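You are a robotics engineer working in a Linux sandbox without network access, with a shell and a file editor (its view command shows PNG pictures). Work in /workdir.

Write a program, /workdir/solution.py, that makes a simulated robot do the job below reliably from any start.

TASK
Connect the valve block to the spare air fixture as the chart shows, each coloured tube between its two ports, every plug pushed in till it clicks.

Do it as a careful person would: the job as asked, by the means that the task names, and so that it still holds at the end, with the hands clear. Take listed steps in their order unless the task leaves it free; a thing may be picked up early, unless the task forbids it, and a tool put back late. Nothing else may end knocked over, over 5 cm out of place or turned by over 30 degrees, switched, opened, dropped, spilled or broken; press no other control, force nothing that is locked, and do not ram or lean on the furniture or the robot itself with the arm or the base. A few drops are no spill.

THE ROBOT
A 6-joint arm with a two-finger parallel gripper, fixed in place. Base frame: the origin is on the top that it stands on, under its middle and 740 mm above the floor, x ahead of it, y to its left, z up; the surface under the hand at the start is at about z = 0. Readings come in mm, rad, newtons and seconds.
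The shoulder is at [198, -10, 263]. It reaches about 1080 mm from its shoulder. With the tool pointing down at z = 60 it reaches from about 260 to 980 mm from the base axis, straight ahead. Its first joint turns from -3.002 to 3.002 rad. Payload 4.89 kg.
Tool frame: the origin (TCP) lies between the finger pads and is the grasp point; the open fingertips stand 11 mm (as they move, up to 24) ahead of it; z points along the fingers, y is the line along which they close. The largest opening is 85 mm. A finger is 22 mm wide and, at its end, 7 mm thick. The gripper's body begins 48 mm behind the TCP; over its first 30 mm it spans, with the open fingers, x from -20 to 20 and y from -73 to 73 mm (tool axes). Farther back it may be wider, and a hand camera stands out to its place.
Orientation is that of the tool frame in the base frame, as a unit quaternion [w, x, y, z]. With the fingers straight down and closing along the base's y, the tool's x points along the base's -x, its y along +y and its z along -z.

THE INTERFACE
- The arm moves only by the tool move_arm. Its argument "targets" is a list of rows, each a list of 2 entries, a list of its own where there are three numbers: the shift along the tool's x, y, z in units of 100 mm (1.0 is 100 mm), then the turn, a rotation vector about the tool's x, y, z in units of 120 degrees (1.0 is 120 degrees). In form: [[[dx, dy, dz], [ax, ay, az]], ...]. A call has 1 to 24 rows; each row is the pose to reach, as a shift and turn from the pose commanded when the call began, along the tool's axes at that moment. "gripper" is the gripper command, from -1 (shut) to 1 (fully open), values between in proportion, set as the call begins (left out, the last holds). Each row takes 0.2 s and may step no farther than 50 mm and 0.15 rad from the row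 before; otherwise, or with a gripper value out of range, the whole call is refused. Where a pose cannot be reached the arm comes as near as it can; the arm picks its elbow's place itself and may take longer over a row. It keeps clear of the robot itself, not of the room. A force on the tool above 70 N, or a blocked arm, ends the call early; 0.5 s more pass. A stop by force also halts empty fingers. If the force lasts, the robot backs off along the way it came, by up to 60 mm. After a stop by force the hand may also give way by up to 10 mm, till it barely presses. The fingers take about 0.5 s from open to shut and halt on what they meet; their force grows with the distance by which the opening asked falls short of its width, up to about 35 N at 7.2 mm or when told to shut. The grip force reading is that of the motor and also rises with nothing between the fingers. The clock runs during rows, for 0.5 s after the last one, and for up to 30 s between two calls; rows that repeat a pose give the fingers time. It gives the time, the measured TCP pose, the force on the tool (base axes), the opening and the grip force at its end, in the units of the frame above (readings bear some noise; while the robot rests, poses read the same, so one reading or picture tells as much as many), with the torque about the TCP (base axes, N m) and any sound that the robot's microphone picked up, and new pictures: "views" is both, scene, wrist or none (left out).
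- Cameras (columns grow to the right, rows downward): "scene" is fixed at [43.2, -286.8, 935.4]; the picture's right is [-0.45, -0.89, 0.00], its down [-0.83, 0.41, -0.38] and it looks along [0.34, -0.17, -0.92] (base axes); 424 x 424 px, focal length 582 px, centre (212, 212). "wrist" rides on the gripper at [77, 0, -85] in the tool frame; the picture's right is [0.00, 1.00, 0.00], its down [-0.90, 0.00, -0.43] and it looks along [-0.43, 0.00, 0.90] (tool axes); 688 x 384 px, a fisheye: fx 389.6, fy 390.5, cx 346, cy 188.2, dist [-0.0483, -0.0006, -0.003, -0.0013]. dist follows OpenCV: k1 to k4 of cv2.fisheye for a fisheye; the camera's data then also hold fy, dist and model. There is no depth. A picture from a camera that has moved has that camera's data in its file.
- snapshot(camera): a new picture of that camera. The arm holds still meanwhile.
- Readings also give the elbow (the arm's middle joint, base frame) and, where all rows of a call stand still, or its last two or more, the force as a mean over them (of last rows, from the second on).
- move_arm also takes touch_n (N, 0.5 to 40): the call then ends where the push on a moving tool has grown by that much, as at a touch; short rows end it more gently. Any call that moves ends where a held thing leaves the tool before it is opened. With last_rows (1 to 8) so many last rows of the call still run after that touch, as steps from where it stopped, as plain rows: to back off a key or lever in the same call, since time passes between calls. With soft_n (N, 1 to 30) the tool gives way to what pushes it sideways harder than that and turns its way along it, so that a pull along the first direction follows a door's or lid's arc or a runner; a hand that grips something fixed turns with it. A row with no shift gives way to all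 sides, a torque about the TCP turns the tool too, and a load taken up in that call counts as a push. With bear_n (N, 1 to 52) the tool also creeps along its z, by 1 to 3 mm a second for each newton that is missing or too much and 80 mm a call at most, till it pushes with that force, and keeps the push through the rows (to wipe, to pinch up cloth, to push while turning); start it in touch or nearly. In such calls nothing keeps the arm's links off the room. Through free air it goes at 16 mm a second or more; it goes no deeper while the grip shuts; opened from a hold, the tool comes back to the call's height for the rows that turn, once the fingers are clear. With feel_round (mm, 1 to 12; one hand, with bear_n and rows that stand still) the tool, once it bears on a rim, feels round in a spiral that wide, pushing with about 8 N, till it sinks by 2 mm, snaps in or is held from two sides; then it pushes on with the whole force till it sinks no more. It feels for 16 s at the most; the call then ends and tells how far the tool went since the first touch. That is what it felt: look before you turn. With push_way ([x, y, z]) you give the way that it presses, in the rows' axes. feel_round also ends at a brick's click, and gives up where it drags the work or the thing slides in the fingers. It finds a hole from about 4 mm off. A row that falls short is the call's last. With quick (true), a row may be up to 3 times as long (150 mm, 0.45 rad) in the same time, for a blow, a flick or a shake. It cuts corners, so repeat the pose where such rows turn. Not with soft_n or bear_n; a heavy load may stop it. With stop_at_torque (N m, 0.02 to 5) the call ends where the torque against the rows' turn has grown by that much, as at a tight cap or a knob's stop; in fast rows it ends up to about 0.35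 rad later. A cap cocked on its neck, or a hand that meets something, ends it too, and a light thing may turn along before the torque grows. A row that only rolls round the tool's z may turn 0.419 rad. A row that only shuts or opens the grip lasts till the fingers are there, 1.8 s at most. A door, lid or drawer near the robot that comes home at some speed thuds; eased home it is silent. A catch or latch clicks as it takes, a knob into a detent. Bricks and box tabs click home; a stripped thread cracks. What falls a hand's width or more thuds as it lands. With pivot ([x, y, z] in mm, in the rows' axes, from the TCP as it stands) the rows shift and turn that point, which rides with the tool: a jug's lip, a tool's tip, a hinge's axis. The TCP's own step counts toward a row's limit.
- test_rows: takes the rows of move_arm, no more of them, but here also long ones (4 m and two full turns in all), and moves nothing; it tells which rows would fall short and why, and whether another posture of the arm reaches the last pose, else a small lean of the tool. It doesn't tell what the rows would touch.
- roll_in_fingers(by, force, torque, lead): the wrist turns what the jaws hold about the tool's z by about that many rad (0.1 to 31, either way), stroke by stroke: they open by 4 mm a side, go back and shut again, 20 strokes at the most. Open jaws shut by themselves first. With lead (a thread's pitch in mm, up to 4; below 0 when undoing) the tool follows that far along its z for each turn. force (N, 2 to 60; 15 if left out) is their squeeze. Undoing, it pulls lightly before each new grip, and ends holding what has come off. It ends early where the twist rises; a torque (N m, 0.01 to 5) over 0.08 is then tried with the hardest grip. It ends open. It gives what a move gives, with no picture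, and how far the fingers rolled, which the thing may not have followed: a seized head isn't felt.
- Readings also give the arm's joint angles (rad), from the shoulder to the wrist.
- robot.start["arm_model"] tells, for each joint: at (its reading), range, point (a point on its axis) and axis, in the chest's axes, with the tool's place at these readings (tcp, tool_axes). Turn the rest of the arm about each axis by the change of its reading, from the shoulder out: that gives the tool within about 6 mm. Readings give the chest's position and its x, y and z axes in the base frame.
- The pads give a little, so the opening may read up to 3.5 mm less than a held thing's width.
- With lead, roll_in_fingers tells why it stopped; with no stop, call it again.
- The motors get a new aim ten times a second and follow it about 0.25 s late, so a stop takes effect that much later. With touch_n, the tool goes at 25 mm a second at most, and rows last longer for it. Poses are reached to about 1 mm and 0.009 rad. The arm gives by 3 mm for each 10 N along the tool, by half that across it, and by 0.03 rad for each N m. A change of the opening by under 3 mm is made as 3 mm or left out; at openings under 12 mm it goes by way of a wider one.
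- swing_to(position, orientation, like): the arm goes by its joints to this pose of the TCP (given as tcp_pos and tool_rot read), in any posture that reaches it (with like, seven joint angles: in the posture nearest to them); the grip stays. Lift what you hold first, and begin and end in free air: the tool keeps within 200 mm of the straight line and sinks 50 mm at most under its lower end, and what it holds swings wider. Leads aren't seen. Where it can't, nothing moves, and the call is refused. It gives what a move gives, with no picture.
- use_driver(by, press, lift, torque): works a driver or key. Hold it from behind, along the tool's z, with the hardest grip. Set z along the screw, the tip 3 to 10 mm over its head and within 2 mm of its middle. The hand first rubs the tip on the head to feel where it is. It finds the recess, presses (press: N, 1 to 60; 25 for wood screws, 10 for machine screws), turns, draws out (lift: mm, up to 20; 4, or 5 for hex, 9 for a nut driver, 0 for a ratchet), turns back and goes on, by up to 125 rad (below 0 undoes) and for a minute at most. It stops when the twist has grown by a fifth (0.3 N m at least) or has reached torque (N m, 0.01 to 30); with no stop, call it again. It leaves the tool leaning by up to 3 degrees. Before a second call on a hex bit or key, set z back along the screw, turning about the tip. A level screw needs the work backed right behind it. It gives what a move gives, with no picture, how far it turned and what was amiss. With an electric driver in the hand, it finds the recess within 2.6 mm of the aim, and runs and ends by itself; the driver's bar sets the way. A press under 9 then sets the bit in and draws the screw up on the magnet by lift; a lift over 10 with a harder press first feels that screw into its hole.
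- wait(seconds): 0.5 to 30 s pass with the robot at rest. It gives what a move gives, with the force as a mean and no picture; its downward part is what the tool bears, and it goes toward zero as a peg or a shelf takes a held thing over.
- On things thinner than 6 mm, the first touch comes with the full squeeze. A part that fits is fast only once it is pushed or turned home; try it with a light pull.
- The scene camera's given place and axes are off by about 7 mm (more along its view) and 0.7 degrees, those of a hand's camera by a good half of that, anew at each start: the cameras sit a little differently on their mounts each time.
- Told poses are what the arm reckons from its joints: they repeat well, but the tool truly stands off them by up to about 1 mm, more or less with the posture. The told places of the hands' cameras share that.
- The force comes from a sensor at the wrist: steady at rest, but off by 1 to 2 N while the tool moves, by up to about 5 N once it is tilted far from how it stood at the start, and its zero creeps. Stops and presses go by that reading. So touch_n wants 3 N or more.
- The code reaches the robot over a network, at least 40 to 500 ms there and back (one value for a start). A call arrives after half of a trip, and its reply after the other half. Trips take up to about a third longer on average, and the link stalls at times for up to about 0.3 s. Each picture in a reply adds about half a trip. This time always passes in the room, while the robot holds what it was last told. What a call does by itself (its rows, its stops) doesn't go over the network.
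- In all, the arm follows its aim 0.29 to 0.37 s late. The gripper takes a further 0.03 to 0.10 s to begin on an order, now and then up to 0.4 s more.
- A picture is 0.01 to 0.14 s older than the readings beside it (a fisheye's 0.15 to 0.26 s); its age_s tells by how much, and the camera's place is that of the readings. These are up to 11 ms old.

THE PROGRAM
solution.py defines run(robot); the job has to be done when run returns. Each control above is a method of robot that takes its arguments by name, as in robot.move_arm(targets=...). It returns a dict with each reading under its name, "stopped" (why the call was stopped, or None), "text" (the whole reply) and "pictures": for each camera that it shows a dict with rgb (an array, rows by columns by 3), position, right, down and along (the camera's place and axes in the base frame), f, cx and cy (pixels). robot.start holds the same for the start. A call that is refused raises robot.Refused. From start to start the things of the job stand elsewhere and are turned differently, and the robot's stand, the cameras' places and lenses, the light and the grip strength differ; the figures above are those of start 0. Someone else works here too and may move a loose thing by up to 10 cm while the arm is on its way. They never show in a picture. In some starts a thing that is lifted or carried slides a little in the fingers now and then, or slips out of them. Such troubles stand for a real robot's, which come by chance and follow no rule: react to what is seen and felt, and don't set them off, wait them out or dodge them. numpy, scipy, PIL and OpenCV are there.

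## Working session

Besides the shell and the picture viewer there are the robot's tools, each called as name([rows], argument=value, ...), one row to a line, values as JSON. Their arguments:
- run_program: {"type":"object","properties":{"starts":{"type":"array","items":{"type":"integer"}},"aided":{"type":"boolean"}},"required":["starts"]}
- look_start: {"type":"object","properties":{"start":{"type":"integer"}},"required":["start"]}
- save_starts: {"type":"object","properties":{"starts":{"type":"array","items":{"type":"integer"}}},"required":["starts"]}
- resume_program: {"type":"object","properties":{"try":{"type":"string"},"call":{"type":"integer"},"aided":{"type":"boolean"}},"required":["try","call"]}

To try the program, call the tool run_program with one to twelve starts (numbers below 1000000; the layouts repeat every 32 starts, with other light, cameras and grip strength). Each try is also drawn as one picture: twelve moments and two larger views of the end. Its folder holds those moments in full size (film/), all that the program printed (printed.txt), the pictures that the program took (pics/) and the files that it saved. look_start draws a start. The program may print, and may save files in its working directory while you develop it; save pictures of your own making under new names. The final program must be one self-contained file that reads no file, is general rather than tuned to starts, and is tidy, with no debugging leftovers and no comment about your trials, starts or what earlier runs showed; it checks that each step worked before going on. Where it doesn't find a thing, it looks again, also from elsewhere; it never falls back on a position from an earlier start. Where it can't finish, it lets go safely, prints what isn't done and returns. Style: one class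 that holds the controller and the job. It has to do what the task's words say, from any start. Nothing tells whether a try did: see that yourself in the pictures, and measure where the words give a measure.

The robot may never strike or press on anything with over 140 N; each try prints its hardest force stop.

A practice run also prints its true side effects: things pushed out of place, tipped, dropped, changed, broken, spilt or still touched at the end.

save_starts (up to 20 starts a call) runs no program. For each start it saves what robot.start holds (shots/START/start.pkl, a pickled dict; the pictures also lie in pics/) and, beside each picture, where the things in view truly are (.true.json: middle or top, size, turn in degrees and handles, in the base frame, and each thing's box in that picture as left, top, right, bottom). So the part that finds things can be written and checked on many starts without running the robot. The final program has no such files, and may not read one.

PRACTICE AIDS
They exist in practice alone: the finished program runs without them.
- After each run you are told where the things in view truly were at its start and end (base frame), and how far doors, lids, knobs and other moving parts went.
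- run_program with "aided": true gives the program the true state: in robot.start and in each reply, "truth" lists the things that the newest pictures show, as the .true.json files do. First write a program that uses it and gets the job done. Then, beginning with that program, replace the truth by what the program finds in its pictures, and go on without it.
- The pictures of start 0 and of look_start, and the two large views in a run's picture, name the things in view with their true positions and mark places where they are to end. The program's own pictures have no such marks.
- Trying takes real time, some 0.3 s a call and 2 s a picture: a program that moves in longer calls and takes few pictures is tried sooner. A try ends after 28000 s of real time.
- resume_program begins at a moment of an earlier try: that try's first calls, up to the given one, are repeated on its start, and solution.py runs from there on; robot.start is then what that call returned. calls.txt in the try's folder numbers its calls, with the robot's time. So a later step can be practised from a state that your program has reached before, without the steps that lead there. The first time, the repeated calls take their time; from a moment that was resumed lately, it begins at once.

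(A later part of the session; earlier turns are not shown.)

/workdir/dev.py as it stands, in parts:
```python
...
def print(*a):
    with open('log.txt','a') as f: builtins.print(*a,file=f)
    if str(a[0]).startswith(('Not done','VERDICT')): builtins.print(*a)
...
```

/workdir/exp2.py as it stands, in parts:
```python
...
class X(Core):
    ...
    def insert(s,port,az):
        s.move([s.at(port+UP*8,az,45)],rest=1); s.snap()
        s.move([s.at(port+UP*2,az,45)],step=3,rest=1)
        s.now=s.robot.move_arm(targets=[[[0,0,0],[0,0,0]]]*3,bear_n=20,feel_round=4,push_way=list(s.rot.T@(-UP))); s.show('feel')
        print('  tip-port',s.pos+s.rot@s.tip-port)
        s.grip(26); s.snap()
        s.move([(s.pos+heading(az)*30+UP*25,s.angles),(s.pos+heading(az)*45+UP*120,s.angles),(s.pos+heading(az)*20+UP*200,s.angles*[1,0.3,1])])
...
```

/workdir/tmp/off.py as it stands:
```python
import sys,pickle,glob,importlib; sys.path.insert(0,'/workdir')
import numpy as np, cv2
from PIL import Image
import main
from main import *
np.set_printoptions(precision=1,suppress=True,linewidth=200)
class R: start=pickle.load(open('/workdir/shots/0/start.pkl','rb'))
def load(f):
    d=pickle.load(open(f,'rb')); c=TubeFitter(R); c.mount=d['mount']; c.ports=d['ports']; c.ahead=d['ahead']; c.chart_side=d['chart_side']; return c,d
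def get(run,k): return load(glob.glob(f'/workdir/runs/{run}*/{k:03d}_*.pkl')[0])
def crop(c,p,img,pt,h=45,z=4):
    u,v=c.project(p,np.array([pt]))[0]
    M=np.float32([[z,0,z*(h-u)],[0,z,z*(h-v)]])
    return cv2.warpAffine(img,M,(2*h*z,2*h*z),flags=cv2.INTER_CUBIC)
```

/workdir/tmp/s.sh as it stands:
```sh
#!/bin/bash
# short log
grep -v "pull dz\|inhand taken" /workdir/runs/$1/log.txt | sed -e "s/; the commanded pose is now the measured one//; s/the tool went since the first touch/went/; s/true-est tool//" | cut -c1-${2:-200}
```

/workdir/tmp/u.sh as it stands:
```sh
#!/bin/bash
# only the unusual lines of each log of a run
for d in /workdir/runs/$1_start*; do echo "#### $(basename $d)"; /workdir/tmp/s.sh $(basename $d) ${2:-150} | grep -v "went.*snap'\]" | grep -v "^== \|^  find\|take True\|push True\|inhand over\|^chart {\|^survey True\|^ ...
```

run_program(starts=[11,12,13,14,16,17,18,19], aided=true)

```text
start 11: the program ran to its end; ended at 970 s after 404 calls; force stops 0; side effects: none; picture: runs/042_start11/film.png
truly, at the start (base frame, mm): red air tube middle [233.0, -292.0, 4.0]; red plug middle [377.0, -292.0, 6.0], turned -89.0 degrees; red plug middle [89.0, -297.0, 6.0], turned -89.0 degrees; blue air tube middle [226.0, -737.0, 4.0]; blue plug middle [363.0, -693.0, 6.0], turned -73.0 degrees; blue plug middle [88.0, -778.0, 6.0], turned -73.0 degrees; yellow air tube middle [337.0, -357.0, 4.0]; yellow plug middle [481.0, -355.0, 6.0], turned -88.0 degrees; yellow plug middle [193.0, -364.0, 6.0], turned -88.0 degrees; black air tube middle [369.0, -817.0, 4.0]; black plug middle [511.0, -807.0, 6.0], turned -98.0 degrees; black plug middle [231.0, -855.0, 6.0], turned -68.0 degrees; white air tube middle [257.0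, -219.0, 4.0]; white plug middle [397.0, -184.0, 6.0], turned -75.0 degrees; white plug middle [118.0, -258.0, 6.0], turned -75.0 degrees; tube chart middle [615.0, -548.0, 133.0], turned -91.0 degrees
truly, at the end (base frame, mm): red air tube middle [338.0, -501.0, 134.0]; red plug middle [280.0, -509.0, 59.0], turned 109.0 degrees; red plug middle [385.0, -473.0, 63.0], turned 72.0 degrees; blue air tube middle [339.0, -555.0, 133.0]; blue plug middle [280.0, -581.0, 59.0], turned 72.0 degrees; blue plug middle [385.0, -509.0, 63.0], turned 133.0 degrees; yellow air tube middle [335.0, -508.0, 135.0]; yellow plug middle [385.0, -545.0, 63.0], turned -122.0 degrees; yellow plug middle [280.0, -473.0, 59.0], turned -77.0 degrees; black air tube middle [337.0, -600.0, 136.0]; black plug middle [280.0, -617.0, 59.0], turned 72.0 degrees; black plug middle [385.0, -581.0, 63.0], turned 116.0 degrees; white air tube middle [340.0, -573.0, 132.0]; white plug middle [280.0, -545.0, 60.0], turned 112.0 degrees; white plug middle [385.0, -617.0, 63.0], turned 75.0 degrees; tube chart middle [615.0, -548.0, 133.0], turned -91.0 degrees
VERDICT ok

start 12: the program ran to its end; ended at 633 s after 344 calls; force stops 0; side effects: none; picture: runs/042_start12/film.png
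truly, at the start (base frame, mm): red air tube middle [269.0, -258.0, 7.0]; red plug middle [399.0, -196.0, 6.0], turned -66.0 degrees; red plug middle [141.0, -322.0, 6.0], turned -68.0 degrees; blue air tube middle [294.0, -761.0, 7.0]; blue plug middle [416.0, -838.0, 6.0], turned -125.0 degrees; blue plug middle [172.0, -685.0, 6.0], turned -120.0 degrees; yellow air tube middle [292.0, -378.0, 4.0]; yellow plug middle [435.0, -396.0, 6.0], turned -96.0 degrees; yellow plug middle [148.0, -365.0, 6.0], turned -96.0 degrees; black air tube middle [363.0, -766.0, 4.0]; black plug middle [507.0, -765.0, 6.0], turned -94.0 degrees; black plug middle [219.0, -765.0, 6.0], turned -93.0 degrees; white air tube middle [333.0, -242.0, 4.0]; white plug middle [475.0, -259.0, 6.0], turned -91.0 degrees; white plug middle [190.0, -231.0, 6.0], turned -91.0 degrees; leaflet middle [631.0, 60.0, 133.0], turned -90.0 degrees
truly, at the end (base frame, mm): red air tube middle [338.0, -501.0, 134.0]; red plug middle [280.0, -509.0, 59.0], turned 110.0 degrees; red plug middle [385.0, -473.0, 63.0], turned 74.0 degrees; blue air tube middle [338.0, -549.0, 134.0]; yellow air tube middle [335.0, -508.0, 135.0]; yellow plug middle [385.0, -545.0, 64.0], turned -134.0 degrees; yellow plug middle [280.0, -473.0, 59.0], turned -75.0 degrees; black air tube middle [337.0, -603.0, 136.0]; black plug middle [280.0, -617.0, 59.0], turned 76.0 degrees; white air tube middle [338.0, -570.0, 132.0]; white plug middle [385.0, -617.0, 63.0], turned -103.0 degrees; white plug middle [280.0, -545.0, 59.0], turned -41.0 degrees; tube chart middle [620.0, -523.0, 133.0], turned -91.0 degrees
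VERDICT ok

start 13: the program ran to its end; ended at 649 s after 330 calls; force stops 0; side effects: none; picture: runs/042_start13/film.png
truly, at the start (base frame, mm): red air tube middle [265.0, -340.0, 5.0]; red plug middle [397.0, -283.0, 6.0], turned -65.0 degrees; red plug middle [134.0, -401.0, 6.0], turned -66.0 degrees; blue air tube middle [258.0, -696.0, 4.0]; blue plug middle [397.0, -655.0, 6.0], turned -74.0 degrees; blue plug middle [119.0, -733.0, 6.0], turned -74.0 degrees; yellow air tube middle [311.0, -299.0, 4.0]; yellow plug middle [455.0, -300.0, 6.0], turned -90.0 degrees; yellow plug middle [167.0, -302.0, 6.0], turned -90.0 degrees; black air tube middle [228.0, -769.0, 4.0]; black plug middle [360.0, -712.0, 6.0], turned -67.0 degrees; black plug middle [95.0, -823.0, 6.0], turned -67.0 degrees; white air tube middle [388.0, -232.0, 4.0]; white plug middle [530.0, -253.0, 6.0], turned -98.0 degrees; white plug middle [245.0, -215.0, 6.0], turned -97.0 degrees; tube chart middle [626.0, -494.0, 133.0], turned -90.0 degrees
truly, at the end (base frame, mm): red air tube middle [337.0, -442.0, 135.0]; red plug middle [385.0, -423.0, 63.0], turned -46.0 degrees; red plug middle [280.0, -459.0, 59.0], turned -70.0 degrees; blue air tube middle [338.0, -502.0, 134.0]; blue plug middle [280.0, -531.0, 59.0], turned -108.0 degrees; yellow air tube middle [335.0, -454.0, 135.0]; yellow plug middle [280.0, -423.0, 59.0], turned -75.0 degrees; black air tube middle [336.0, -553.0, 136.0]; black plug middle [280.0, -567.0, 59.0], turned 75.0 degrees; black plug middle [385.0, -531.0, 63.0], turned 94.0 degrees; white air tube middle [338.0, -519.0, 132.0]; white plug middle [385.0, -567.0, 63.0], turned -100.0 degrees; white plug middle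 [280.0, -495.0, 59.0], turned -40.0 degrees; tube chart middle [626.0, -494.0, 133.0], turned -90.0 degrees
VERDICT [('yellow', 1)]

start 14: the program ran to its end; ended at 704 s after 345 calls; force stops 0; side effects: none; picture: runs/042_start14/film.png
truly, at the start (base frame, mm): red air tube middle [250.0, -338.0, 4.0]; red plug middle [394.0, -340.0, 6.0], turned -90.0 degrees; red plug middle [106.0, -341.0, 6.0], turned -90.0 degrees; blue air tube middle [235.0, -752.0, 4.0]; blue plug middle [377.0, -735.0, 6.0], turned -92.0 degrees; blue plug middle [93.0, -775.0, 6.0], turned -83.0 degrees; yellow air tube middle [255.0, -408.0, 4.0]; yellow plug middle [398.0, -386.0, 6.0], turned -80.0 degrees; yellow plug middle [114.0, -434.0, 6.0], turned -80.0 degrees; black air tube middle [265.0, -771.0, 7.0]; black plug middle [400.0, -821.0, 6.0], turned -111.0 degrees; black plug middle [136.0, -708.0, 6.0], turned -119.0 degrees; white air tube middle [444.0, -279.0, 4.0]; white plug middle [588.0, -270.0, 6.0], turned -86.0 degrees; white plug middle [301.0, -291.0, 6.0], turned -86.0 degrees; tube chart middle [612.0, -578.0, 133.0], turned -90.0 degrees
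truly, at the end (base frame, mm): red air tube middle [338.0, -509.0, 131.0]; red plug middle [280.0, -509.0, 59.0], turned 81.0 degrees; red plug middle [385.0, -473.0, 63.0], turned 75.0 degrees; blue air tube middle [339.0, -549.0, 134.0]; blue plug middle [280.0, -581.0, 59.0], turned 72.0 degrees; blue plug middle [385.0, -509.0, 63.0], turned 105.0 degrees; yellow air tube middle [335.0, -509.0, 135.0]; yellow plug middle [385.0, -545.0, 63.0], turned -134.0 degrees; yellow plug middle [280.0, -473.0, 59.0], turned -78.0 degrees; black air tube middle [338.0, -603.0, 136.0]; black plug middle [280.0, -617.0, 59.0], turned 75.0 degrees; black plug middle [385.0, -581.0, 63.0], turned 78.0 degrees; white air tube middle [339.0, -569.0, 132.0]; white plug middle [385.0, -617.0, 63.0], turned -135.0 degrees; white plug middle [280.0, -545.0, 59.0], turned -43.0 degrees; tube chart middle [612.0, -578.0, 133.0], turned -90.0 degrees
VERDICT ok

start 16: the program ran to its end; ended at 596 s after 332 calls; force stops 0; side effects: none; picture: runs/042_start16/film.png
truly, at the start (base frame, mm): red air tube middle [272.0, -282.0, 4.0]; red plug middle [411.0, -246.0, 6.0], turned -72.0 degrees; red plug middle [133.0, -322.0, 6.0], turned -74.0 degrees; blue air tube middle [263.0, -748.0, 7.0]; blue plug middle [403.0, -715.0, 6.0], turned -79.0 degrees; blue plug middle [121.0, -770.0, 6.0], turned -84.0 degrees; yellow air tube middle [218.0, -424.0, 4.0]; yellow plug middle [352.0, -370.0, 6.0], turned -67.0 degrees; yellow plug middle [87.0, -482.0, 6.0], turned -67.0 degrees; black air tube middle [293.0, -756.0, 4.0]; black plug middle [425.0, -815.0, 6.0], turned -112.0 degrees; black plug middle [162.0, -699.0, 6.0], turned -106.0 degrees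; white air tube middle [206.0, -312.0, 6.0]; white plug middle [330.0, -240.0, 7.0], turned -52.0 degrees; white plug middle [76.0, -375.0, 6.0], turned -66.0 degrees
truly, at the end (base frame, mm): red air tube middle [340.0, -496.0, 135.0]; red plug middle [280.0, -509.0, 59.0], turned 109.0 degrees; red plug middle [385.0, -473.0, 63.0], turned 62.0 degrees; blue air tube middle [338.0, -548.0, 134.0]; blue plug middle [280.0, -581.0, 59.0], turned 72.0 degrees; blue plug middle [385.0, -509.0, 63.0], turned 96.0 degrees; yellow air tube middle [335.0, -508.0, 135.0]; yellow plug middle [280.0, -473.0, 59.0], turned 105.0 degrees; yellow plug middle [385.0, -545.0, 63.0], turned 31.0 degrees; black air tube middle [337.0, -603.0, 136.0]; black plug middle [280.0, -617.0, 59.0], turned 74.0 degrees; black plug middle [385.0, -581.0, 63.0], turned 95.0 degrees; white air tube middle [338.0, -569.0, 132.0]; white plug middle [385.0, -617.0, 63.0], turned -95.0 degrees; white plug middle [280.0, -545.0, 59.0], turned -41.0 degrees; tube chart middle [613.0, -525.0, 133.0], turned -90.0 degrees
VERDICT ok

start 17: the program ran to its end; ended at 711 s after 324 calls; force stops 0; side effects: none; picture: runs/042_start17/film.png
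truly, at the start (base frame, mm): red air tube middle [260.0, -358.0, 4.0]; red plug middle [403.0, -347.0, 6.0], turned -90.0 degrees; red plug middle [118.0, -377.0, 6.0], turned -86.0 degrees; blue air tube middle [258.0, -687.0, 4.0]; blue plug middle [400.0, -709.0, 6.0], turned -100.0 degrees; blue plug middle [116.0, -660.0, 6.0], turned -100.0 degrees; yellow air tube middle [302.0, -370.0, 6.0]; yellow plug middle [445.0, -370.0, 6.0], turned -80.0 degrees; yellow plug middle [164.0, -335.0, 7.0], turned -115.0 degrees; black air tube middle [390.0, -775.0, 4.0]; black plug middle [529.0, -812.0, 6.0], turned -105.0 degrees; black plug middle [252.0, -735.0, 6.0], turned -105.0 degrees; white air tube middle [281.0, -223.0, 4.0]; white plug middle [420.0, -186.0, 6.0], turned -74.0 degrees; white plug middle [143.0, -264.0, 6.0], turned -74.0 degrees; tube chart middle [619.0, -527.0, 133.0], turned -90.0 degrees
truly, at the end (base frame, mm): red air tube middle [340.0, -503.0, 133.0]; red plug middle [280.0, -509.0, 59.0], turned 109.0 degrees; red plug middle [385.0, -473.0, 63.0], turned 74.0 degrees; blue air tube middle [339.0, -550.0, 134.0]; blue plug middle [280.0, -581.0, 59.0], turned 72.0 degrees; yellow air tube middle [336.0, -508.0, 135.0]; yellow plug middle [385.0, -545.0, 63.0], turned -132.0 degrees; yellow plug middle [280.0, -473.0, 59.0], turned -75.0 degrees; black air tube middle [337.0, -601.0, 136.0]; black plug middle [280.0, -617.0, 59.0], turned 74.0 degrees; black plug middle [385.0, -581.0, 63.0], turned 109.0 degrees; white air tube middle [340.0, -574.0, 132.0]; white plug middle [280.0, -545.0, 59.0], turned 135.0 degrees; white plug middle [385.0, -617.0, 63.0], turned 106.0 degrees; tube chart middle [619.0, -527.0, 133.0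], turned -90.0 degrees
VERDICT ok

start 18: the program ran to its end; ended at 1145 s after 700 calls; force stops 0; side effects: none; picture: runs/042_start18/film.png
truly, at the start (base frame, mm): red air tube middle [385.0, -315.0, 4.0]; red plug middle [529.0, -320.0, 6.0], turned -91.0 degrees; red plug middle [241.0, -314.0, 6.0], turned -91.0 degrees; blue air tube middle [318.0, -721.0, 4.0]; blue plug middle [462.0, -717.0, 6.0], turned -89.0 degrees; blue plug middle [174.0, -720.0, 6.0], turned -89.0 degrees; yellow air tube middle [174.0, -427.0, 4.0]; yellow plug middle [316.0, -400.0, 6.0], turned -77.0 degrees; yellow plug middle [33.0, -455.0, 6.0], turned -80.0 degrees; black air tube middle [277.0, -815.0, 4.0]; black plug middle [421.0, -817.0, 6.0], turned -92.0 degrees; black plug middle [133.0, -809.0, 6.0], turned -92.0 degrees; white air tube middle [324.0, -218.0, 4.0]; white plug middle [468.0, -212.0, 6.0], turned -87.0 degrees; white plug middle [180.0, -227.0, 6.0], turned -87.0 degrees
truly, at the end (base frame, mm): red air tube middle [324.0, -515.0, 122.0]; red plug middle [385.0, -473.0, 63.0], turned -25.0 degrees; red plug middle [280.0, -509.0, 59.0], turned 79.0 degrees; blue air tube middle [335.0, -549.0, 134.0]; blue plug middle [280.0, -581.0, 59.0], turned 72.0 degrees; blue plug middle [385.0, -509.0, 63.0], turned 101.0 degrees; yellow air tube middle [296.0, -525.0, 94.0]; yellow plug middle [385.0, -545.0, 63.0], turned -123.0 degrees; yellow plug middle [280.0, -473.0, 60.0], turned -79.0 degrees; black air tube middle [337.0, -602.0, 136.0]; black plug middle [280.0, -617.0, 59.0], turned 75.0 degrees; black plug middle [385.0, -581.0, 63.0], turned 86.0 degrees; white air tube middle [338.0, -578.0, 134.0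]; white plug middle [280.0, -545.0, 59.0], turned 140.0 degrees; white plug middle [385.0, -617.0, 63.0], turned 55.0 degrees; tube chart middle [615.0, -562.0, 133.0], turned -90.0 degrees
VERDICT ok

start 19: the program ran to its end; ended at 761 s after 399 calls; force stops 0; side effects: none; picture: runs/042_start19/film.png
truly, at the start (base frame, mm): red air tube middle [304.0, -325.0, 4.0]; red plug middle [448.0, -336.0, 6.0], turned -94.0 degrees; red plug middle [160.0, -317.0, 6.0], turned -94.0 degrees; blue air tube middle [346.0, -750.0, 6.0]; blue plug middle [475.0, -686.0, 6.0], turned -65.0 degrees; blue plug middle [218.0, -816.0, 7.0], turned -60.0 degrees; yellow air tube middle [238.0, -418.0, 4.0]; yellow plug middle [380.0, -398.0, 6.0], turned -82.0 degrees; yellow plug middle [102.0, -462.0, 6.0], turned -65.0 degrees; black air tube middle [214.0, -792.0, 4.0]; black plug middle [356.0, -769.0, 6.0], turned -80.0 degrees; black plug middle [71.0, -811.0, 6.0], turned -81.0 degrees; white air tube middle [304.0, -238.0, 4.0]; white plug middle [448.0, -247.0, 6.0], turned -93.0 degrees; white plug middle [160.0, -234.0, 6.0], turned -93.0 degrees; tube chart middle [621.0, -532.0, 133.0], turned -91.0 degrees
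truly, at the end (base frame, mm): red air tube middle [338.0, -491.0, 136.0]; red plug middle [385.0, -473.0, 63.0], turned -103.0 degrees; red plug middle [280.0, -509.0, 60.0], turned -69.0 degrees; blue air tube middle [336.0, -551.0, 134.0]; blue plug middle [280.0, -581.0, 59.0], turned 73.0 degrees; blue plug middle [385.0, -509.0, 63.0], turned 132.0 degrees; yellow air tube middle [334.0, -503.0, 135.0]; yellow plug middle [384.0, -545.0, 63.0], turned -134.0 degrees; yellow plug middle [280.0, -473.0, 59.0], turned -76.0 degrees; black air tube middle [337.0, -607.0, 136.0]; black plug middle [385.0, -581.0, 63.0], turned -48.0 degrees; black plug middle [280.0, -617.0, 59.0], turned -104.0 degrees; white air tube middle [336.0, -567.0, 133.0]; white plug middle [280.0, -545.0, 60.0], turned 171.0 degrees; white plug middle [384.0, -617.0, 65.0], turned 47.0 degrees; tube chart middle [621.0, -532.0, 133.0], turned -91.0 degrees
VERDICT [('red', 0), ('white', 1)]
```

```bash
cd /workdir; tmp/u.sh 042 170; python3 tmp/st.py 042
```

```text
#### 042_start11
   ! call 48 t 117.3 pos [ 260.4 -560.7   75.7] F [-0.7, 0.5, 0.6] gap 13.7 ['went: [-6.4, -1.0, -14.0]']
   ! call 52 t 136.0 pos [ 268.2 -560.2   80.8] F [-0.4, 0.1, 0.8] gap 12.4 ['went: [-0.8, -0.5, -8.1]']
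   ! call 53 t 138.6 pos [ 266.9 -560.8   74.4] F [0.8, 4.9, 14.3] gap 12.4 ['heard: snap']
   ! call 197 t 463.0 pos [ 397.7 -548.2   84.1] F [-0.6, -1.6, -2.6] gap 13.7 ['went: [0.9, -0.1, -7.7]']
   ! call 198 t 465.6 pos [ 398.7 -548.6   81.1] F [-7.6, 5.2, 18.6] gap 13.2 ['heard: snap']
   ! call 235 t 548.9 pos [ 257.1 -574.8   76.3] F [1.2, 0.2, 0.2] gap 13.9 ['went: [-3.6, -1.2, -13.7]']
   ! call 236 t 551.6 pos [ 255.7 -574.4   75.3] F [5.2, 3.9, 18.7] gap 13.9 []
   ! call 237 t 554.1 pos [ 256.  -574.7   75.5] F [-6.3, 9.2, 19.5] gap 13.9 []
   ! call 238 t 556.7 pos [ 253.4 -574.2   72.5] F [1.6, 5.2, 25.1] gap 13.9 []
   ! call 239 t 559.3 pos [ 255.1 -574.9   71.4] F [-12.8, 12.2, 24.5] gap 13.9 []
   ! call 240 t 561.8 pos [ 255.4 -574.9   68.9] F [-1.2, 7.6, 32.3] gap 13.9 []
   ! call 244 t 578.0 pos [ 264.5 -576.3   73.8] F [0.3, 0.1, 0.2] gap 13.9 ['went: [-0.8, -3.3, -10.0]']
   ! call 248 t 593.9 pos [ 265.2 -576.1   74.5] F [0.7, 0.4, -0.7] gap 13.7 ['went: [0.0, -3.1, -9.3]']
   ! call 252 t 609.1 pos [ 265.5 -576.5   75.9] F [0.7, 0.1, -0.7] gap 13.7 ['went: [0.4, -3.1, -7.7]']
   ! call 253 t 611.8 pos [ 264.7 -576.2   73.9] F [9.0, 3.1, 19.9] gap 13.7 []
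   ! call 254 t 614.5 pos [ 265.  -576.3   74. ] F [-6.2, 9.5, 20.8] gap 13.7 []
   ! call 255 t 617.1 pos [ 264.8 -576.4   73.2] F [11.2, 1.8, 24.5] gap 13.9 []
   ! call 256 t 619.7 pos [ 265.1 -576.6   73.2] F [-8.2, 13.1, 26.5] gap 13.9 []
   ! call 257 t 622.4 pos [ 264.6 -576.4   72.4] F [3.0, 7.7, 31.3] gap 13.9 []
  push False n 258 az 162 tip-port [  4.   -2.1 -17.1] ang [161.9  44.5  -0.2]
  LAY LOOSE [np.float64(-310.0), np.float64(-150.0), np.float64(-270.0), np.float64(-290.0), np.float64(-170.0)]
  laid [ 290.4 -854.6    0. ] n 266
   ! call 355 t 857.5 pos [ 262.3 -612.    79. ] F [-0.2, -0.3, -2.9] gap 13.9 ['went: [1.3, -0.5, -11.4]']
   ! call 356 t 860.0 pos [ 261.  -612.    75.5] F [5.0, 4.7, 19.7] gap 13.9 ['heard: snap']
   ! call 385 t 931.8 pos [ 398.  -577.5   85.8] F [-0.8, 0.2, 1.3] gap 13.7 ['went: [0.9, 0.5, -4.9]']
   ! call 386 t 934.4 pos [ 398.7 -577.3   80.1] F [-10.0, 2.3, 14.3] gap 13.7 ['heard: snap']
inspect n 400 t 959.5 struck set()
VERDICT ok
#### 042_start12
   ! call 227 t 420.9 pos [ 259.7 -574.9   84.1] F [1.7, -2.4, 2.2] gap 14.1 ['went: [-1.0, 0.7, -6.6]']
   ! call 228 t 423.0 pos [ 259.1 -574.9   83.4] F [8.8, -1.2, 20.3] gap 14.1 []
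   ! call 229 t 425.2 pos [ 260.7 -575.5   81.6] F [-0.8, 2.4, 15.9] gap 14.1 []
   ! call 230 t 427.4 pos [ 259.8 -575.2   75.8] F [13.4, -0.8, 23.8] gap 14.1 ['heard: snap']
   ! call 259 t 482.5 pos [ 397.8 -506.3   86.2] F [-0.6, 2.4, -1.3] gap 13.7 ['went: [0.9, -0.2, -5.8]']
   ! call 260 t 484.6 pos [ 399.3 -506.2   81.6] F [-8.6, 8.0, 18.8] gap 13.7 ['heard: snap']
   ! call 324 t 602.2 pos [ 398.3 -577.6   84.7] F [-0.8, 3.4, -1.5] gap 14.1 ['went: [0.8, 0.2, -5.9]']
   ! call 325 t 604.3 pos [ 399.2 -577.2   80.4] F [-9.2, 7.1, 19.3] gap 14.1 ['heard: snap']
inspect n 340 t 625.5 struck set()
VERDICT ok
#### 042_start13
   ! call 130 t 259.1 pos [ 401.8 -418.4   85.9] F [2.9, -2.5, 0.7] gap 12.0 ['went: [1.0, 1.0, -8.4]']
   ! call 131 t 261.5 pos [ 403.3 -418.5   80. ] F [-4.8, 1.7, 18.6] gap 12.0 ['heard: snap']
   ! call 193 t 381.1 pos [ 397.3 -498.    85. ] F [2.6, -2.8, -2.6] gap 13.5 ['went: [-0.2, 0.5, -11.2]']
   ! call 194 t 383.4 pos [ 398.6 -498.7   81.9] F [-5.7, 5.5, 21.6] gap 13.2 ['heard: snap']
inspect n 326 t 640.7 struck set()
VERDICT [('yellow', 1)]
#### 042_start14
   ! call 106 t 221.4 pos [ 255.9 -519.4   75.3] F [-0.4, -1.4, -0.6] gap 13.6 ['went: [-5.3, -2.6, -14.4]']
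   ! call 110 t 240.4 pos [ 264.7 -515.3   81. ] F [0.2, -0.8, -0.4] gap 12.4 ['went: [0.8, -0.2, -7.5]']
   ! call 111 t 242.7 pos [ 263.8 -515.5   79.3] F [5.1, 5.8, 18.8] gap 12.4 []
   ! call 112 t 245.1 pos [ 264.  -515.4   79.4] F [-6.0, 2.6, 19.5] gap 12.4 []
   ! call 113 t 247.4 pos [ 263.7 -515.8   77.9] F [5.6, 7.0, 23.8] gap 12.0 []
   ! call 114 t 249.7 pos [ 263.8 -515.7   77.7] F [-11.4, 1.8, 24.7] gap 12.0 []
   ! call 115 t 252.0 pos [ 263.2 -515.8   73.5] F [-4.1, 6.9, 33.1] gap 12.0 ['heard: snap']
   ! call 144 t 310.1 pos [ 397.1 -470.4   83.3] F [0.7, -0.4, -5.2] gap 12.0 ['went: [0.2, 0.8, -10.2]']
   ! call 145 t 312.4 pos [ 398.1 -470.3   80.5] F [-12.4, 5.3, 21.3] gap 12.0 ['heard: snap']
   ! call 326 t 671.8 pos [ 397.7 -578.1   83.7] F [-2.0, -0.3, -0.5] gap 13.2 ['went: [0.6, 0.2, -8.2]']
   ! call 327 t 674.1 pos [ 399.  -577.9   78.9] F [-9.3, 6.7, 19.2] gap 13.2 ['heard: snap']
inspect n 341 t 695.5 struck set()
VERDICT ok
#### 042_start16
   ! call 250 t 452.1 pos [ 398.1 -505.8   83.8] F [-2.4, -0.9, 2.0] gap 13.7 ['went: [0.3, 0.3, -8.8]']
   ! call 251 t 454.3 pos [ 398.8 -505.9   79.6] F [-11.6, 3.7, 20.1] gap 13.7 ['heard: snap']
   ! call 313 t 567.2 pos [ 398.7 -578.    83.6] F [-0.8, -0.6, 1.5] gap 13.7 ['went: [0.9, -0.3, -5.7]']
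   ! call 314 t 569.3 pos [ 399.9 -577.7   79.1] F [-10.8, 5.7, 21.9] gap 13.7 ['heard: snap']
inspect n 328 t 588.6 struck set()
VERDICT ok
#### 042_start17
inspect n 320 t 701.2 struck set()
VERDICT ok
#### 042_start18
   ! call 66 t 119.7 pos [ 405.6 -395.9  142.5] F [-1.6, -0.7, -2.3] gap 0.0 ['stopped in row 8: the held thing left the tool']
  LAY TIED
   ! call 123 t 221.8 pos [ 259.2 -517.5   80.9] F [-0.7, 1.7, -2.0] gap 14.1 ['went: [-2.8, -1.6, -9.2]']
   ! call 124 t 223.9 pos [ 258.2 -517.9   77.4] F [3.2, 9.4, 18.1] gap 14.1 []
   ! call 125 t 226.1 pos [ 260.  -517.5   74.2] F [-3.7, 6.1, 16.4] gap 14.1 []
   ! call 126 t 228.2 pos [ 252.6 -519.6   62.1] F [-8.9, 3.4, 6.4] gap 6.8 ['heard: snap']
   ! call 127 t 230.1 pos [ 252.8 -520.6   71.6] F [-2.3, -0.4, -2.5] gap 0.0 ['stopped in row 5: the held thing left the tool']
  push False n 127 az 200 tip-port [ -9.   -4.6 -18.9] ang [200.6  45.    0.1]
  LAY LOOSE [np.float64(190.0), np.float64(270.0), np.float64(170.0), np.float64(210.0), np.float64(230.0)]
  laid [ 385.2 -314.2    0. ] n 130
   ! call 152 t 266.7 pos [ 364.9 -461.1  387.8] F [0.0, 0.3, -1.3] gap 0.0 ['heard: thud', 'stopped in row 20: the held thing left the tool']
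   ! call 176 t 299.8 pos [ 357.8 -456.3  394. ] F [-0.5, -0.2, -1.3] gap 0.0 ['heard: thud', 'stopped in row 21: the held thing left the tool']
   ! call 200 t 334.2 pos [ 362.7 -464.7  392.2] F [-0.3, 0.1, -1.1] gap 0.0 ['heard: thud', 'stopped in row 21: the held thing left the tool']
   ! call 224 t 368.6 pos [ 372.9 -518.   393.1] F [0.1, 0.7, -1.1] gap 0.0 ['heard: thud', 'stopped in row 24: the held thing left the tool']
  ASIDE red
   ! call 255 t 416.3 pos [ 364.4 -479.   389.6] F [0.3, 0.4, -0.9] gap 0.0 ['heard: thud', 'stopped in row 21: the held thing left the tool']
  LAY LOOSE [np.float64(-310.0), np.float64(190.0), np.float64(210.0), np.float64(-230.0), np.float64(170.0)]
  laid [ 339.7 -477.     0. ] n 257
   ! call 279 t 453.4 pos [ 383.9 -492.8  394.6] F [0.7, 0.4, -0.4] gap 0.0 ['heard: thud, thud', 'stopped in row 23: the held thing left the tool']
   ! call 303 t 488.0 pos [ 318.  -430.9  392. ] F [-0.4, 0.0, -0.9] gap 0.0 ['heard: thud', 'stopped in row 22: the held thing left the tool']
   ! call 327 t 520.5 pos [ 310.4 -422.8  392.8] F [0.0, 0.3, -1.1] gap 0.0 ['heard: thud', 'stopped in row 22: the held thing left the tool']
   ! call 351 t 553.3 pos [ 332.1 -425.6  377. ] F [-0.6, 0.0, -1.2] gap 0.0 ['heard: thud', 'stopped in row 22: the held thing left the tool']
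   ! call 477 t 759.6 pos [ 397.7 -505.3   85.4] F [-0.5, -0.2, 1.5] gap 14.1 ['went: [0.4, 0.0, -5.7]']
   ! call 478 t 761.7 pos [ 398.9 -505.6   81. ] F [-9.4, 3.2, 20.0] gap 14.1 ['heard: snap']
   ! call 540 t 874.3 pos [ 399.1 -577.5   83.9] F [-1.0, 0.3, 2.2] gap 13.7 ['went: [0.7, 0.2, -5.8]']
   ! call 541 t 876.4 pos [ 400.4 -577.1   79.4] F [-7.9, 5.8, 20.0] gap 13.1 ['heard: snap']
inspect n 556 t 897.1 struck set()
   ! call 580 t 928.4 pos [ 187.6 -469.8  398.3] F [0.3, -0.2, -1.3] gap 0.0 ['heard: thud', 'stopped in row 17: the held thing left the tool']
   ! call 604 t 961.8 pos [ 194.8 -512.5  396.8] F [0.0, 0.0, -1.0] gap 12.0 ['heard: pop']
   ! call 611 t 978.7 pos [ 263.5 -516.3   82. ] F [1.9, 1.8, 2.2] gap 12.3 ['went: [0.3, -0.7, -5.7]']
   ! call 612 t 980.8 pos [ 262.1 -517.3   80.5] F [5.1, 6.5, 18.3] gap 12.3 []
   ! call 613 t 982.9 pos [ 263.4 -516.9   80.4] F [-3.7, 2.6, 16.9] gap 12.3 []
   ! call 614 t 985.0 pos [ 261.5 -518.    77.7] F [7.4, 5.8, 22.1] gap 12.3 []
   ! call 615 t 987.2 pos [ 262.9 -517.    75.8] F [-7.3, 5.6, 25.1] gap 12.3 []
   ! call 616 t 989.3 pos [ 263.1 -517.    72.3] F [3.1, 8.0, 32.4] gap 12.3 []
   ! call 620 t 1002.6 pos [ 261.9 -513.3   72.8] F [0.2, 0.7, -0.5] gap 12.0 ['went: [-1.7, 1.5, 0.1]']
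  push False n 620 az 200 tip-port [ -2.1   2.  -17.6] ang [199.3  45.5  -0.6]
  LAY LOOSE [np.float64(170.0), np.float64(190.0), np.float64(150.0), np.float64(210.0), np.float64(-290.0)]
   ! call 625 t 1017.3 pos [ 166.7 -376.3   48.4] F [-2.2, -0.3, 4.7] gap 12.0 ['stopped in row 4: the force on the tool changed by as much as was asked; the commanded po
  laid [ 289.6 -375.1    0. ] n 628
   ! call 657 t 1072.1 pos [ 260.9 -516.    78.6] F [0.2, 0.5, -2.7] gap 12.3 ['went: [-0.6, 0.5, -10.1]']
   ! call 658 t 1074.2 pos [ 260.6 -516.2   75.1] F [7.0, 6.2, 19.4] gap 12.3 ['heard: snap']
inspect n 696 t 1137.5 struck set()
VERDICT ok
#### 042_start19
   ! call 48 t 101.4 pos [ 269.  -557.6   83.2] F [0.2, -0.3, 1.2] gap 12.0 ['went: [3.8, 4.5, -6.3]']
   ! call 52 t 111.9 pos [ 265.7 -567.6   75.1] F [0.1, 0.6, 0.9] gap 12.0 ['went: [1.5, -3.5, -13.4]']
   ! call 53 t 114.0 pos [ 264.8 -569.    73.6] F [2.8, 6.6, 19.6] gap 12.0 []
   ! call 54 t 116.2 pos [ 265.  -568.8   74. ] F [-5.5, -3.1, 20.0] gap 12.0 []
   ! call 55 t 118.3 pos [ 264.3 -570.    72. ] F [2.4, 6.6, 25.6] gap 12.0 []
   ! call 56 t 120.5 pos [ 264.4 -569.7   72.3] F [-7.4, -6.6, 25.8] gap 12.0 []
   ! call 57 t 122.7 pos [ 264.4 -569.9   71.1] F [-0.5, 1.7, 33.6] gap 12.0 []
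   ! call 61 t 135.0 pos [ 257.8 -558.2   71.6] F [-0.5, -0.4, 0.9] gap 12.0 ['went: [-4.2, 1.6, -14.5]']
   ! call 65 t 147.7 pos [ 268.  -558.9   78.4] F [0.1, -0.6, 0.9] gap 12.0 ['went: [1.5, 2.6, -7.6]']
   ! call 66 t 149.9 pos [ 267.6 -559.8   76.4] F [3.3, 8.2, 20.1] gap 12.0 []
   ! call 67 t 152.0 pos [ 267.6 -559.4   76.5] F [-2.6, -2.2, 20.7] gap 12.0 []
   ! call 68 t 154.2 pos [ 266.5 -560.7   70.6] F [2.8, 9.1, 25.7] gap 12.0 ['heard: snap']
   ! call 97 t 208.1 pos [ 397.4 -621.    86.5] F [2.4, -0.7, 0.7] gap 12.4 ['went: [0.6, -0.3, -5.5]']
   ! call 98 t 210.3 pos [ 398.4 -621.3   82.1] F [-6.5, 5.9, 19.1] gap 12.4 ['heard: snap']
   ! call 136 t 274.3 pos [ 260.4 -516.5   79.4] F [0.2, 0.1, -0.4] gap 14.0 ['went: [-0.4, 0.4, -8.5]']
   ! call 137 t 276.5 pos [ 259.8 -516.6   78.8] F [5.0, 7.0, 19.9] gap 14.0 []
   ! call 138 t 278.7 pos [ 260.8 -516.1   75.4] F [-4.2, 0.2, 9.4] gap 14.0 ['heard: snap']
   ! call 164 t 327.3 pos [ 398.2 -469.6   85.8] F [1.9, -1.0, 0.0] gap 12.4 ['went: [1.7, 0.2, -5.8]']
   ! call 165 t 329.5 pos [ 399.2 -469.8   81. ] F [-7.5, 3.7, 18.6] gap 12.4 ['heard: snap']
   ! call 202 t 395.7 pos [ 253.2 -480.8   75.8] F [-0.8, -0.2, 0.0] gap 14.0 ['went: [-5.3, -2.0, -14.8]']
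   ! call 206 t 408.2 pos [ 262.4 -477.8   81. ] F [-0.3, 0.2, -0.1] gap 14.0 ['went: [0.7, 0.9, -8.6]']
   ! call 207 t 410.3 pos [ 260.7 -478.3   74.8] F [4.1, 5.4, 19.4] gap 14.0 ['heard: snap']
   ! call 233 t 456.7 pos [ 396.6 -548.8  100.7] F [1.1, 0.5, 1.4] gap 12.0 ['stopped in row 4: the force on the tool changed by as much as was asked; the commanded pose 
  push False n 233 az -15 tip-port [ 0.3 -0.2  6.6] ang [-14.5  34.9   0.1]
  LAY TIED
   ! call 259 t 509.3 pos [ 397.7 -549.3   89.6] F [1.9, -0.4, 1.2] gap 12.4 ['went: [0.8, -0.5, -6.4]']
   ! call 260 t 511.5 pos [ 398.7 -549.6   83.9] F [-4.9, 4.5, 11.3] gap 12.0 ['heard: snap']
   ! call 321 t 623.0 pos [ 397.7 -506.6   84.9] F [1.6, 0.3, 1.8] gap 13.6 ['went: [0.7, -0.4, -5.1]']
   ! call 322 t 625.2 pos [ 399.6 -506.1   80.1] F [-2.4, 4.3, 18.7] gap 12.4 ['heard: snap']
inspect n 395 t 753.1 struck set()
VERDICT [('red', 0), ('white', 1)]
45 39 perp y along tilt calls ok back side z dlean spin skew
clean 30 mean [  0.1   0.1   0.3   1.2   1.    1.   -0.2  -0.1 -13.2   0.4   0.    0. ] sd [0.5 0.4 1.  0.8 0.  0.  0.7 0.4 0.9 0.2 0.  0. ]
[[  1.4  -0.3  -0.1   3.   14.    0.   -4.5   0.8 -17.1  -0.5   0.    0. ]
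 [  0.4  -0.1  -0.1   3.    2.    1.   -1.    0.6 -13.4   0.9   0.    0. ]
 [  1.2   0.4   1.8   1.    4.    1.    1.1  -0.5 -13.1   0.8   0.    0. ]
 [  1.9   0.7  -0.5   7.    7.    1.   -3.3   0.1 -15.2   1.    0.    0. ]
 [  0.6   0.3  -0.1   7.    5.    0.   10.    1.2 -18.9   0.    0.    0. ]
 [ -0.4   0.1   5.  103.    7.    0.    1.3  -2.6 -17.6   0.5   0.    0. ]
 [  0.9   0.3   0.4   1.    2.    1.    0.3  -0.2 -13.6   0.3   0.    0. ]
 [ -0.8   0.2  -1.3   1.    3.    1.   -0.9  -0.5 -13.   -0.1   0.    0. ]
 [  0.6   0.4   0.4   2.    3.    1.   -2.3  -0.5 -14.    0.7   0.    0. ]]
35 41 perp y along tilt calls ok back side z dlean spin skew
clean 24 mean [ -0.7  -0.2   0.4   2.3   1.    1.    0.2   0.  -13.1   0.7  -0.6   0. ] sd [0.9 0.3 1.  0.7 0.  0.  0.9 0.5 1.  0.4 6.8 3.5]
[[ -0.4   0.3   0.9   3.    2.    1.    1.   -0.3 -12.7   1.1   0.    0. ]
 [ -2.3  -0.5   0.3   5.    2.    1.    1.1  -0.8 -13.5   0.9   0.    0. ]
 [  0.2  -0.6   1.4   4.    2.    1.    0.9   0.1 -11.7   1.    0.    0. ]
 [ -0.8  -0.3   0.6   4.    2.    1.    0.9   0.1 -13.3   1.4   0.    0. ]
 [ -2.8   0.1  -1.5   4.    2.    1.    2.2   1.  -14.9   0.3  15.  -12. ]
 [  0.1   0.3   1.8   3.    2.    1.    0.1   0.4 -12.3   1.1   0.    0. ]
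 [ -0.4  -0.5  -0.4   4.    2.    1.   -0.2   0.6 -13.8   1.3   0.    0. ]
 [ -0.9  -0.7  -0.8   3.    2.    1.    2.    0.6 -15.2   0.4   0.    0. ]
 [ -1.5  -0.8   0.4   4.    2.    1.   -0.4   0.2 -13.7   1.6   0.    0. ]
 [ -1.9  -0.1  -0.7   4.    2.    1.    0.8   0.3 -14.8   1.5   0.    0. ]
 [ -1.   -0.4   1.    3.    2.    1.    0.5   0.1 -13.    0.8   0.    0. ]
 [ -1.8   0.   -0.7   3.    2.    1.    1.9   0.2 -14.2   1.1   0.    0. ]
 [ -0.4  -0.5   1.8   3.    2.    1.    0.8   0.2 -10.1   0.5   0.    0. ]
 [  0.1  -0.    1.6   4.    2.    1.    1.5  -0.5 -11.8   1.2   0.    0. ]
 [ -5.3  -0.1   6.    5.    1.    0.    0.3  -0.1   6.6  -0.1   0.    0. ]
 [ -0.3  -0.5   1.9   4.    2.    1.    1.6   0.1 -10.8  -0.4   0.    0. ]
 [ -1.1   0.2  -0.2   3.    2.    1.    2.2  -0.3 -13.2   0.1   0.    0. ]]
```

```bash
cd /workdir && cat > tmp/z4.py <<'E'
import sys; sys.path.insert(0,'/workdir/tmp')
from off import *
run=sys.argv[1]; last={}
for f in sorted(glob.glob(f'/workdir/runs/{run}/*.pkl')):
    c,d=load(f)
    for p in d['pictures']:
        for t in p.get('truth') or []:
            if 'plug' in t['name']:
                k=np.unravel_index(np.linalg.norm((c.ports-t['centre'])[...,:2],axis=2).argmin(),(2,5))
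                if np.linalg.norm((c.ports[k]-t['centre'])[:2])<5 and t['centre'][2]<70:
                    v=(t['centre'][2],t.get('tilt'),t.get('foot_top_z'))
                    k=tuple(map(int,k))
                    if last.get(k,[(None,None)])[-1][1:]!=(v,): last.setdefault(k,[]).append((p['n'],v))
print(c.ports[:,2,2])
for k in sorted(last): print(k,last[k])
E
python3 tmp/z4.py 042_start19; python3 tmp/z4.py 042_start13;  sed -n 1,30p runs/042_start19/log.txt | grep -A8 "call 97" | cut -c1-150; grep -A3 "call 98" runs/042_start19/log.txt | cut -c1-150
```

```text
[52.4 56.2]
(0, 0) [(217, (59.0, 1, [39.0, 79.0])), (231, (59.0, 0, [39.0, 79.0]))]
(0, 1) [(148, (60.0, 0, [40.0, 80.0]))]
(0, 2) [(80, (60.0, 2, [40.0, 80.0])), (94, (60.0, 1, [40.0, 80.0]))]
(0, 3) [(304, (59.0, 0, [39.0, 79.0]))]
(0, 4) [(367, (59.0, 0, [39.0, 79.0]))]
(1, 0) [(175, (63.0, 1, [43.0, 83.0]))]
(1, 1) [(332, (63.0, 2, [43.0, 83.0]))]
(1, 2) [(269, (63.0, 2, [43.0, 84.0]))]
(1, 3) [(391, (63.0, 1, [43.0, 83.0]))]
(1, 4) [(109, (65.0, 2, [45.0, 85.0])), (148, (65.0, 1, [45.0, 85.0]))]
[52.1 56.3]
(0, 0) [(176, (59.0, 0, [39.0, 79.0]))]
(0, 1) [(114, (59.0, 0, [39.0, 79.0]))]
(0, 2) [(55, (59.0, 0, [39.0, 79.0]))]
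(0, 3) [(239, (59.0, 1, [39.0, 79.0])), (253, (59.0, 0, [39.0, 79.0]))]
(0, 4) [(298, (59.0, 1, [39.0, 79.0])), (312, (59.0, 0, [39.0, 79.0]))]
(1, 0) [(141, (63.0, 1, [43.0, 83.0]))]
(1, 1) [(263, (63.0, 2, [43.0, 83.0])), (312, (63.0, 1, [43.0, 83.0]))]
(1, 2) [(204, (63.0, 0, [43.0, 83.0]))]
(1, 3) [(322, (63.0, 1, [43.0, 83.0]))]
(1, 4) [(79, (63.0, 1, [43.0, 83.0]))]
   ! call 97 t 208.1 pos [ 397.4 -621.    86.5] F [2.4, -0.7, 0.7] gap 12.4 ['the tool went since the first touch: [0.6, -0.3, -5.5]']
   ! call 98 t 210.3 pos [ 398.4 -621.3   82.1] F [-6.5, 5.9, 19.1] gap 12.4 ['heard: snap']
    pull dz 2.0 0.4 19.1 -9.2 True
  push True n 103 az -15 tip-port [  0.8   0.  -10.1] ang [-14.4  35.5   0.6]
   ! call 98 t 210.3 pos [ 398.4 -621.3   82.1] F [-6.5, 5.9, 19.1] gap 12.4 ['heard: snap']
    pull dz 2.0 0.4 19.1 -9.2 True
  push True n 103 az -15 tip-port [  0.8   0.  -10.1] ang [-14.4  35.5   0.6]
== first red n 106 t 223.4
```

```bash
cd /workdir && grep -h "pull dz" runs/042_*/log.txt | awk '{printf "%s/%.0f/%s ", $3, $4-$6, substr($7,1,1)}'; echo; grep -h "pull dz.*False" runs/0[234]*/log.txt; grep "pull dz\|push True" runs/042_start19/log.txt | cut -c1-70; sed -n '/^== first red/,+16p' runs/042_start18/log.txt | head -24 | cut -c1-200
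```

```text
0.6/10/T 0.1/7/T 0.2/8/T 0.2/7/T 0.2/8/T 0.4/7/T 0.2/7/T 0.1/7/T 0.6/10/T 0.4/8/T 0.1/8/T 0.1/7/T 0.1/8/T 0.1/7/T 0.2/8/T 0.0/9/T 0.7/7/T 0.6/10/T 0.2/7/T 0.3/7/T 0.2/8/T 0.2/7/T 0.2/8/T 0.4/8/T 0.2/8/T 0.2/6/T 0.2/7/T 0.2/7/T 0.2/7/T 0.2/7/T 0.2/8/T 0.2/6/T 0.9/9/T 0.3/6/T 0.3/8/T 0.2/7/T 0.1/8/T 0.1/7/T 0.1/7/T 0.4/5/T 0.2/8/T 0.1/8/T 0.2/8/T 0.1/7/T 0.1/7/T 0.2/6/T 0.1/7/T 0.3/4/T 0.2/8/T 0.3/4/T 0.2/8/T 0.2/7/T 0.2/9/T 0.2/8/T 0.2/7/T 0.1/6/T 0.1/7/T 0.2/7/T 0.2/7/T 0.2/7/T 0.1/8/T 0.1/7/T 0.0/-8/F 0.2/9/T 0.2/7/T 0.2/7/T 0.4/7/T 0.1/7/T 0.8/10/T 0.5/8/T 0.1/7/T 1.7/10/T 2.0/10/T 0.9/10/T 0.4/6/T 0.4/6/T 0.1/9/T 0.1/6/T 0.4/9/T 0.2/7/T 0.2/7/T 
    pull dz 0.0 -1.3 6.4 6.4 False
    pull dz 1.7 -0.4 25.7 -10.7 True
  push True n 73 az 230 tip-port [  1.1   2.1 -15.9] ang [230.9  52.6 
    pull dz 2.0 0.4 19.1 -9.2 True
  push True n 103 az -15 tip-port [  0.8   0.  -10.1] ang [-14.4  35.5
    pull dz 0.9 -0.4 9.4 -10.0 True
  push True n 141 az 200 tip-port [  0.7   0.8 -13. ] ang [200.7  44.9
    pull dz 0.4 0.5 18.6 -6.0 True
  push True n 169 az 15 tip-port [  1.6  -0.1 -11.8] ang [15.6 36.2  0
    pull dz 0.4 -0.9 19.4 -6.9 True
  push True n 210 az 195 tip-port [  2.1   1.1 -14. ] ang [195.3  45.7
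    pull dz 0.1 1.1 11.3 -8.3 True
  push True n 263 az -15 tip-port [  1.6  -0.3 -10.8] ang [-14.3  34.6
    pull dz 0.1 -1.1 0.5 -7.5 True
  push True n 297 az 162 tip-port [ -0.5   1.2 -12.3] ang [163.2  45.2
    pull dz 0.4 0.5 18.7 -8.7 True
  push True n 326 az 15 tip-port [  2.2   0.3 -13.2] ang [15.3 35.1  1
    pull dz 0.2 -0.7 0.1 -8.0 True
  push True n 360 az 165 tip-port [ -0.2   1.  -15.2] ang [165.8  45.3
    pull dz 0.2 0.6 1.2 -6.1 True
  push True n 385 az 15 tip-port [  1.8   0.6 -14.1] ang [15.3 35.8  0
== first red n 93 t 166.6
  find 8 red 330.0 n 100  0.98 [ 522. -320.    6.   -2.    0.] err [ 0.6 -0.   0.2] dip 0 | 0.93 [ 249. -314.    6.  180.    0.] err [-0.2 -0.2  0.2] dip 0 
  find 9 red 40.0 n 109  0.94 [ 249. -314.    6.  180.   -0.] err [-0.1  0.4  0.2] dip 0 
  take True n 114 slant 45.0 kind (45.0, 0, 0.0) depth 5.3 open 24.0 w 13.0 clut 0.0 gap 14.1 [13.   0.  40.4]
    inhand over n 120 true-est tool [ 0.3  0.3 -0.5] tilt 7 est 0
   ! call 123 t 221.8 pos [ 259.2 -517.5   80.9] F [-0.7, 1.7, -2.0] gap 14.1 ['the tool went since the first touch: [-2.8, -1.6, -9.2]']
   ! call 124 t 223.9 pos [ 258.2 -517.9   77.4] F [3.2, 9.4, 18.1] gap 14.1 []
   ! call 125 t 226.1 pos [ 260.  -517.5   74.2] F [-3.7, 6.1, 16.4] gap 14.1 []
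   ! call 126 t 228.2 pos [ 252.6 -519.6   62.1] F [-8.9, 3.4, 6.4] gap 6.8 ['heard: snap']
    pull dz 0.0 -1.3 6.4 6.4 False
   ! call 127 t 230.1 pos [ 252.8 -520.6   71.6] F [-2.3, -0.4, -2.5] gap 0.0 ['stopped in row 5: the held thing left the tool; the commanded pose is now the measured one']
  push False n 127 az 200 tip-port [ -9.   -4.6 -18.9] ang [200.6  45.    0.1]
  LAY LOOSE [np.float64(190.0), np.float64(270.0), np.float64(170.0), np.float64(210.0), np.float64(230.0)]
  laid [ 385.2 -314.2    0. ] n 130
== first red n 130 t 234.6
  find 11 red 330.0 n 137  0.75 [ 454. -383.   19.   41.   36.] err [1.9 0.1 0.8] dip 3 
  find 12 red 40.0 n 145  0.90 [ 452. -383.   18.   42.   35.] err [0.1 0.3 0.4] dip 2 
== first red n 154 t 269.4
  find 13 red 330.0 n 161  0.76 [ 449. -381.   20.   39.   39.] err [1.1 1.2 0.6] dip 2 | 0.36 [ 277. -508.   71.  159.  -48.] err [-7.6  3.1 16.9] dip -42 
    plan [ 277. -508.   71.  159.  -48.] None
  find 14 red 40.0 n 169  0.96 [ 449. -382.   19.   39.   38.] err [0.5 0.1 0.2] dip 1 
  take True n 174 slant 45.0 kind (45.0, 0, 0.0) depth 10.0 open 24.0 w 13.0 clut 0.0 gap 13.7 [15.9 -0.  37. ]
   ! call 176 t 299.8 pos [ 357.8 -456.3  394. ] F [-0.5, -0.2, -1.3] gap 0.0 ['heard: thud', 'stopped in row 21: the held thing left the tool; the commanded pose is now the measured one']
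== first red n 178 t 302.4
```

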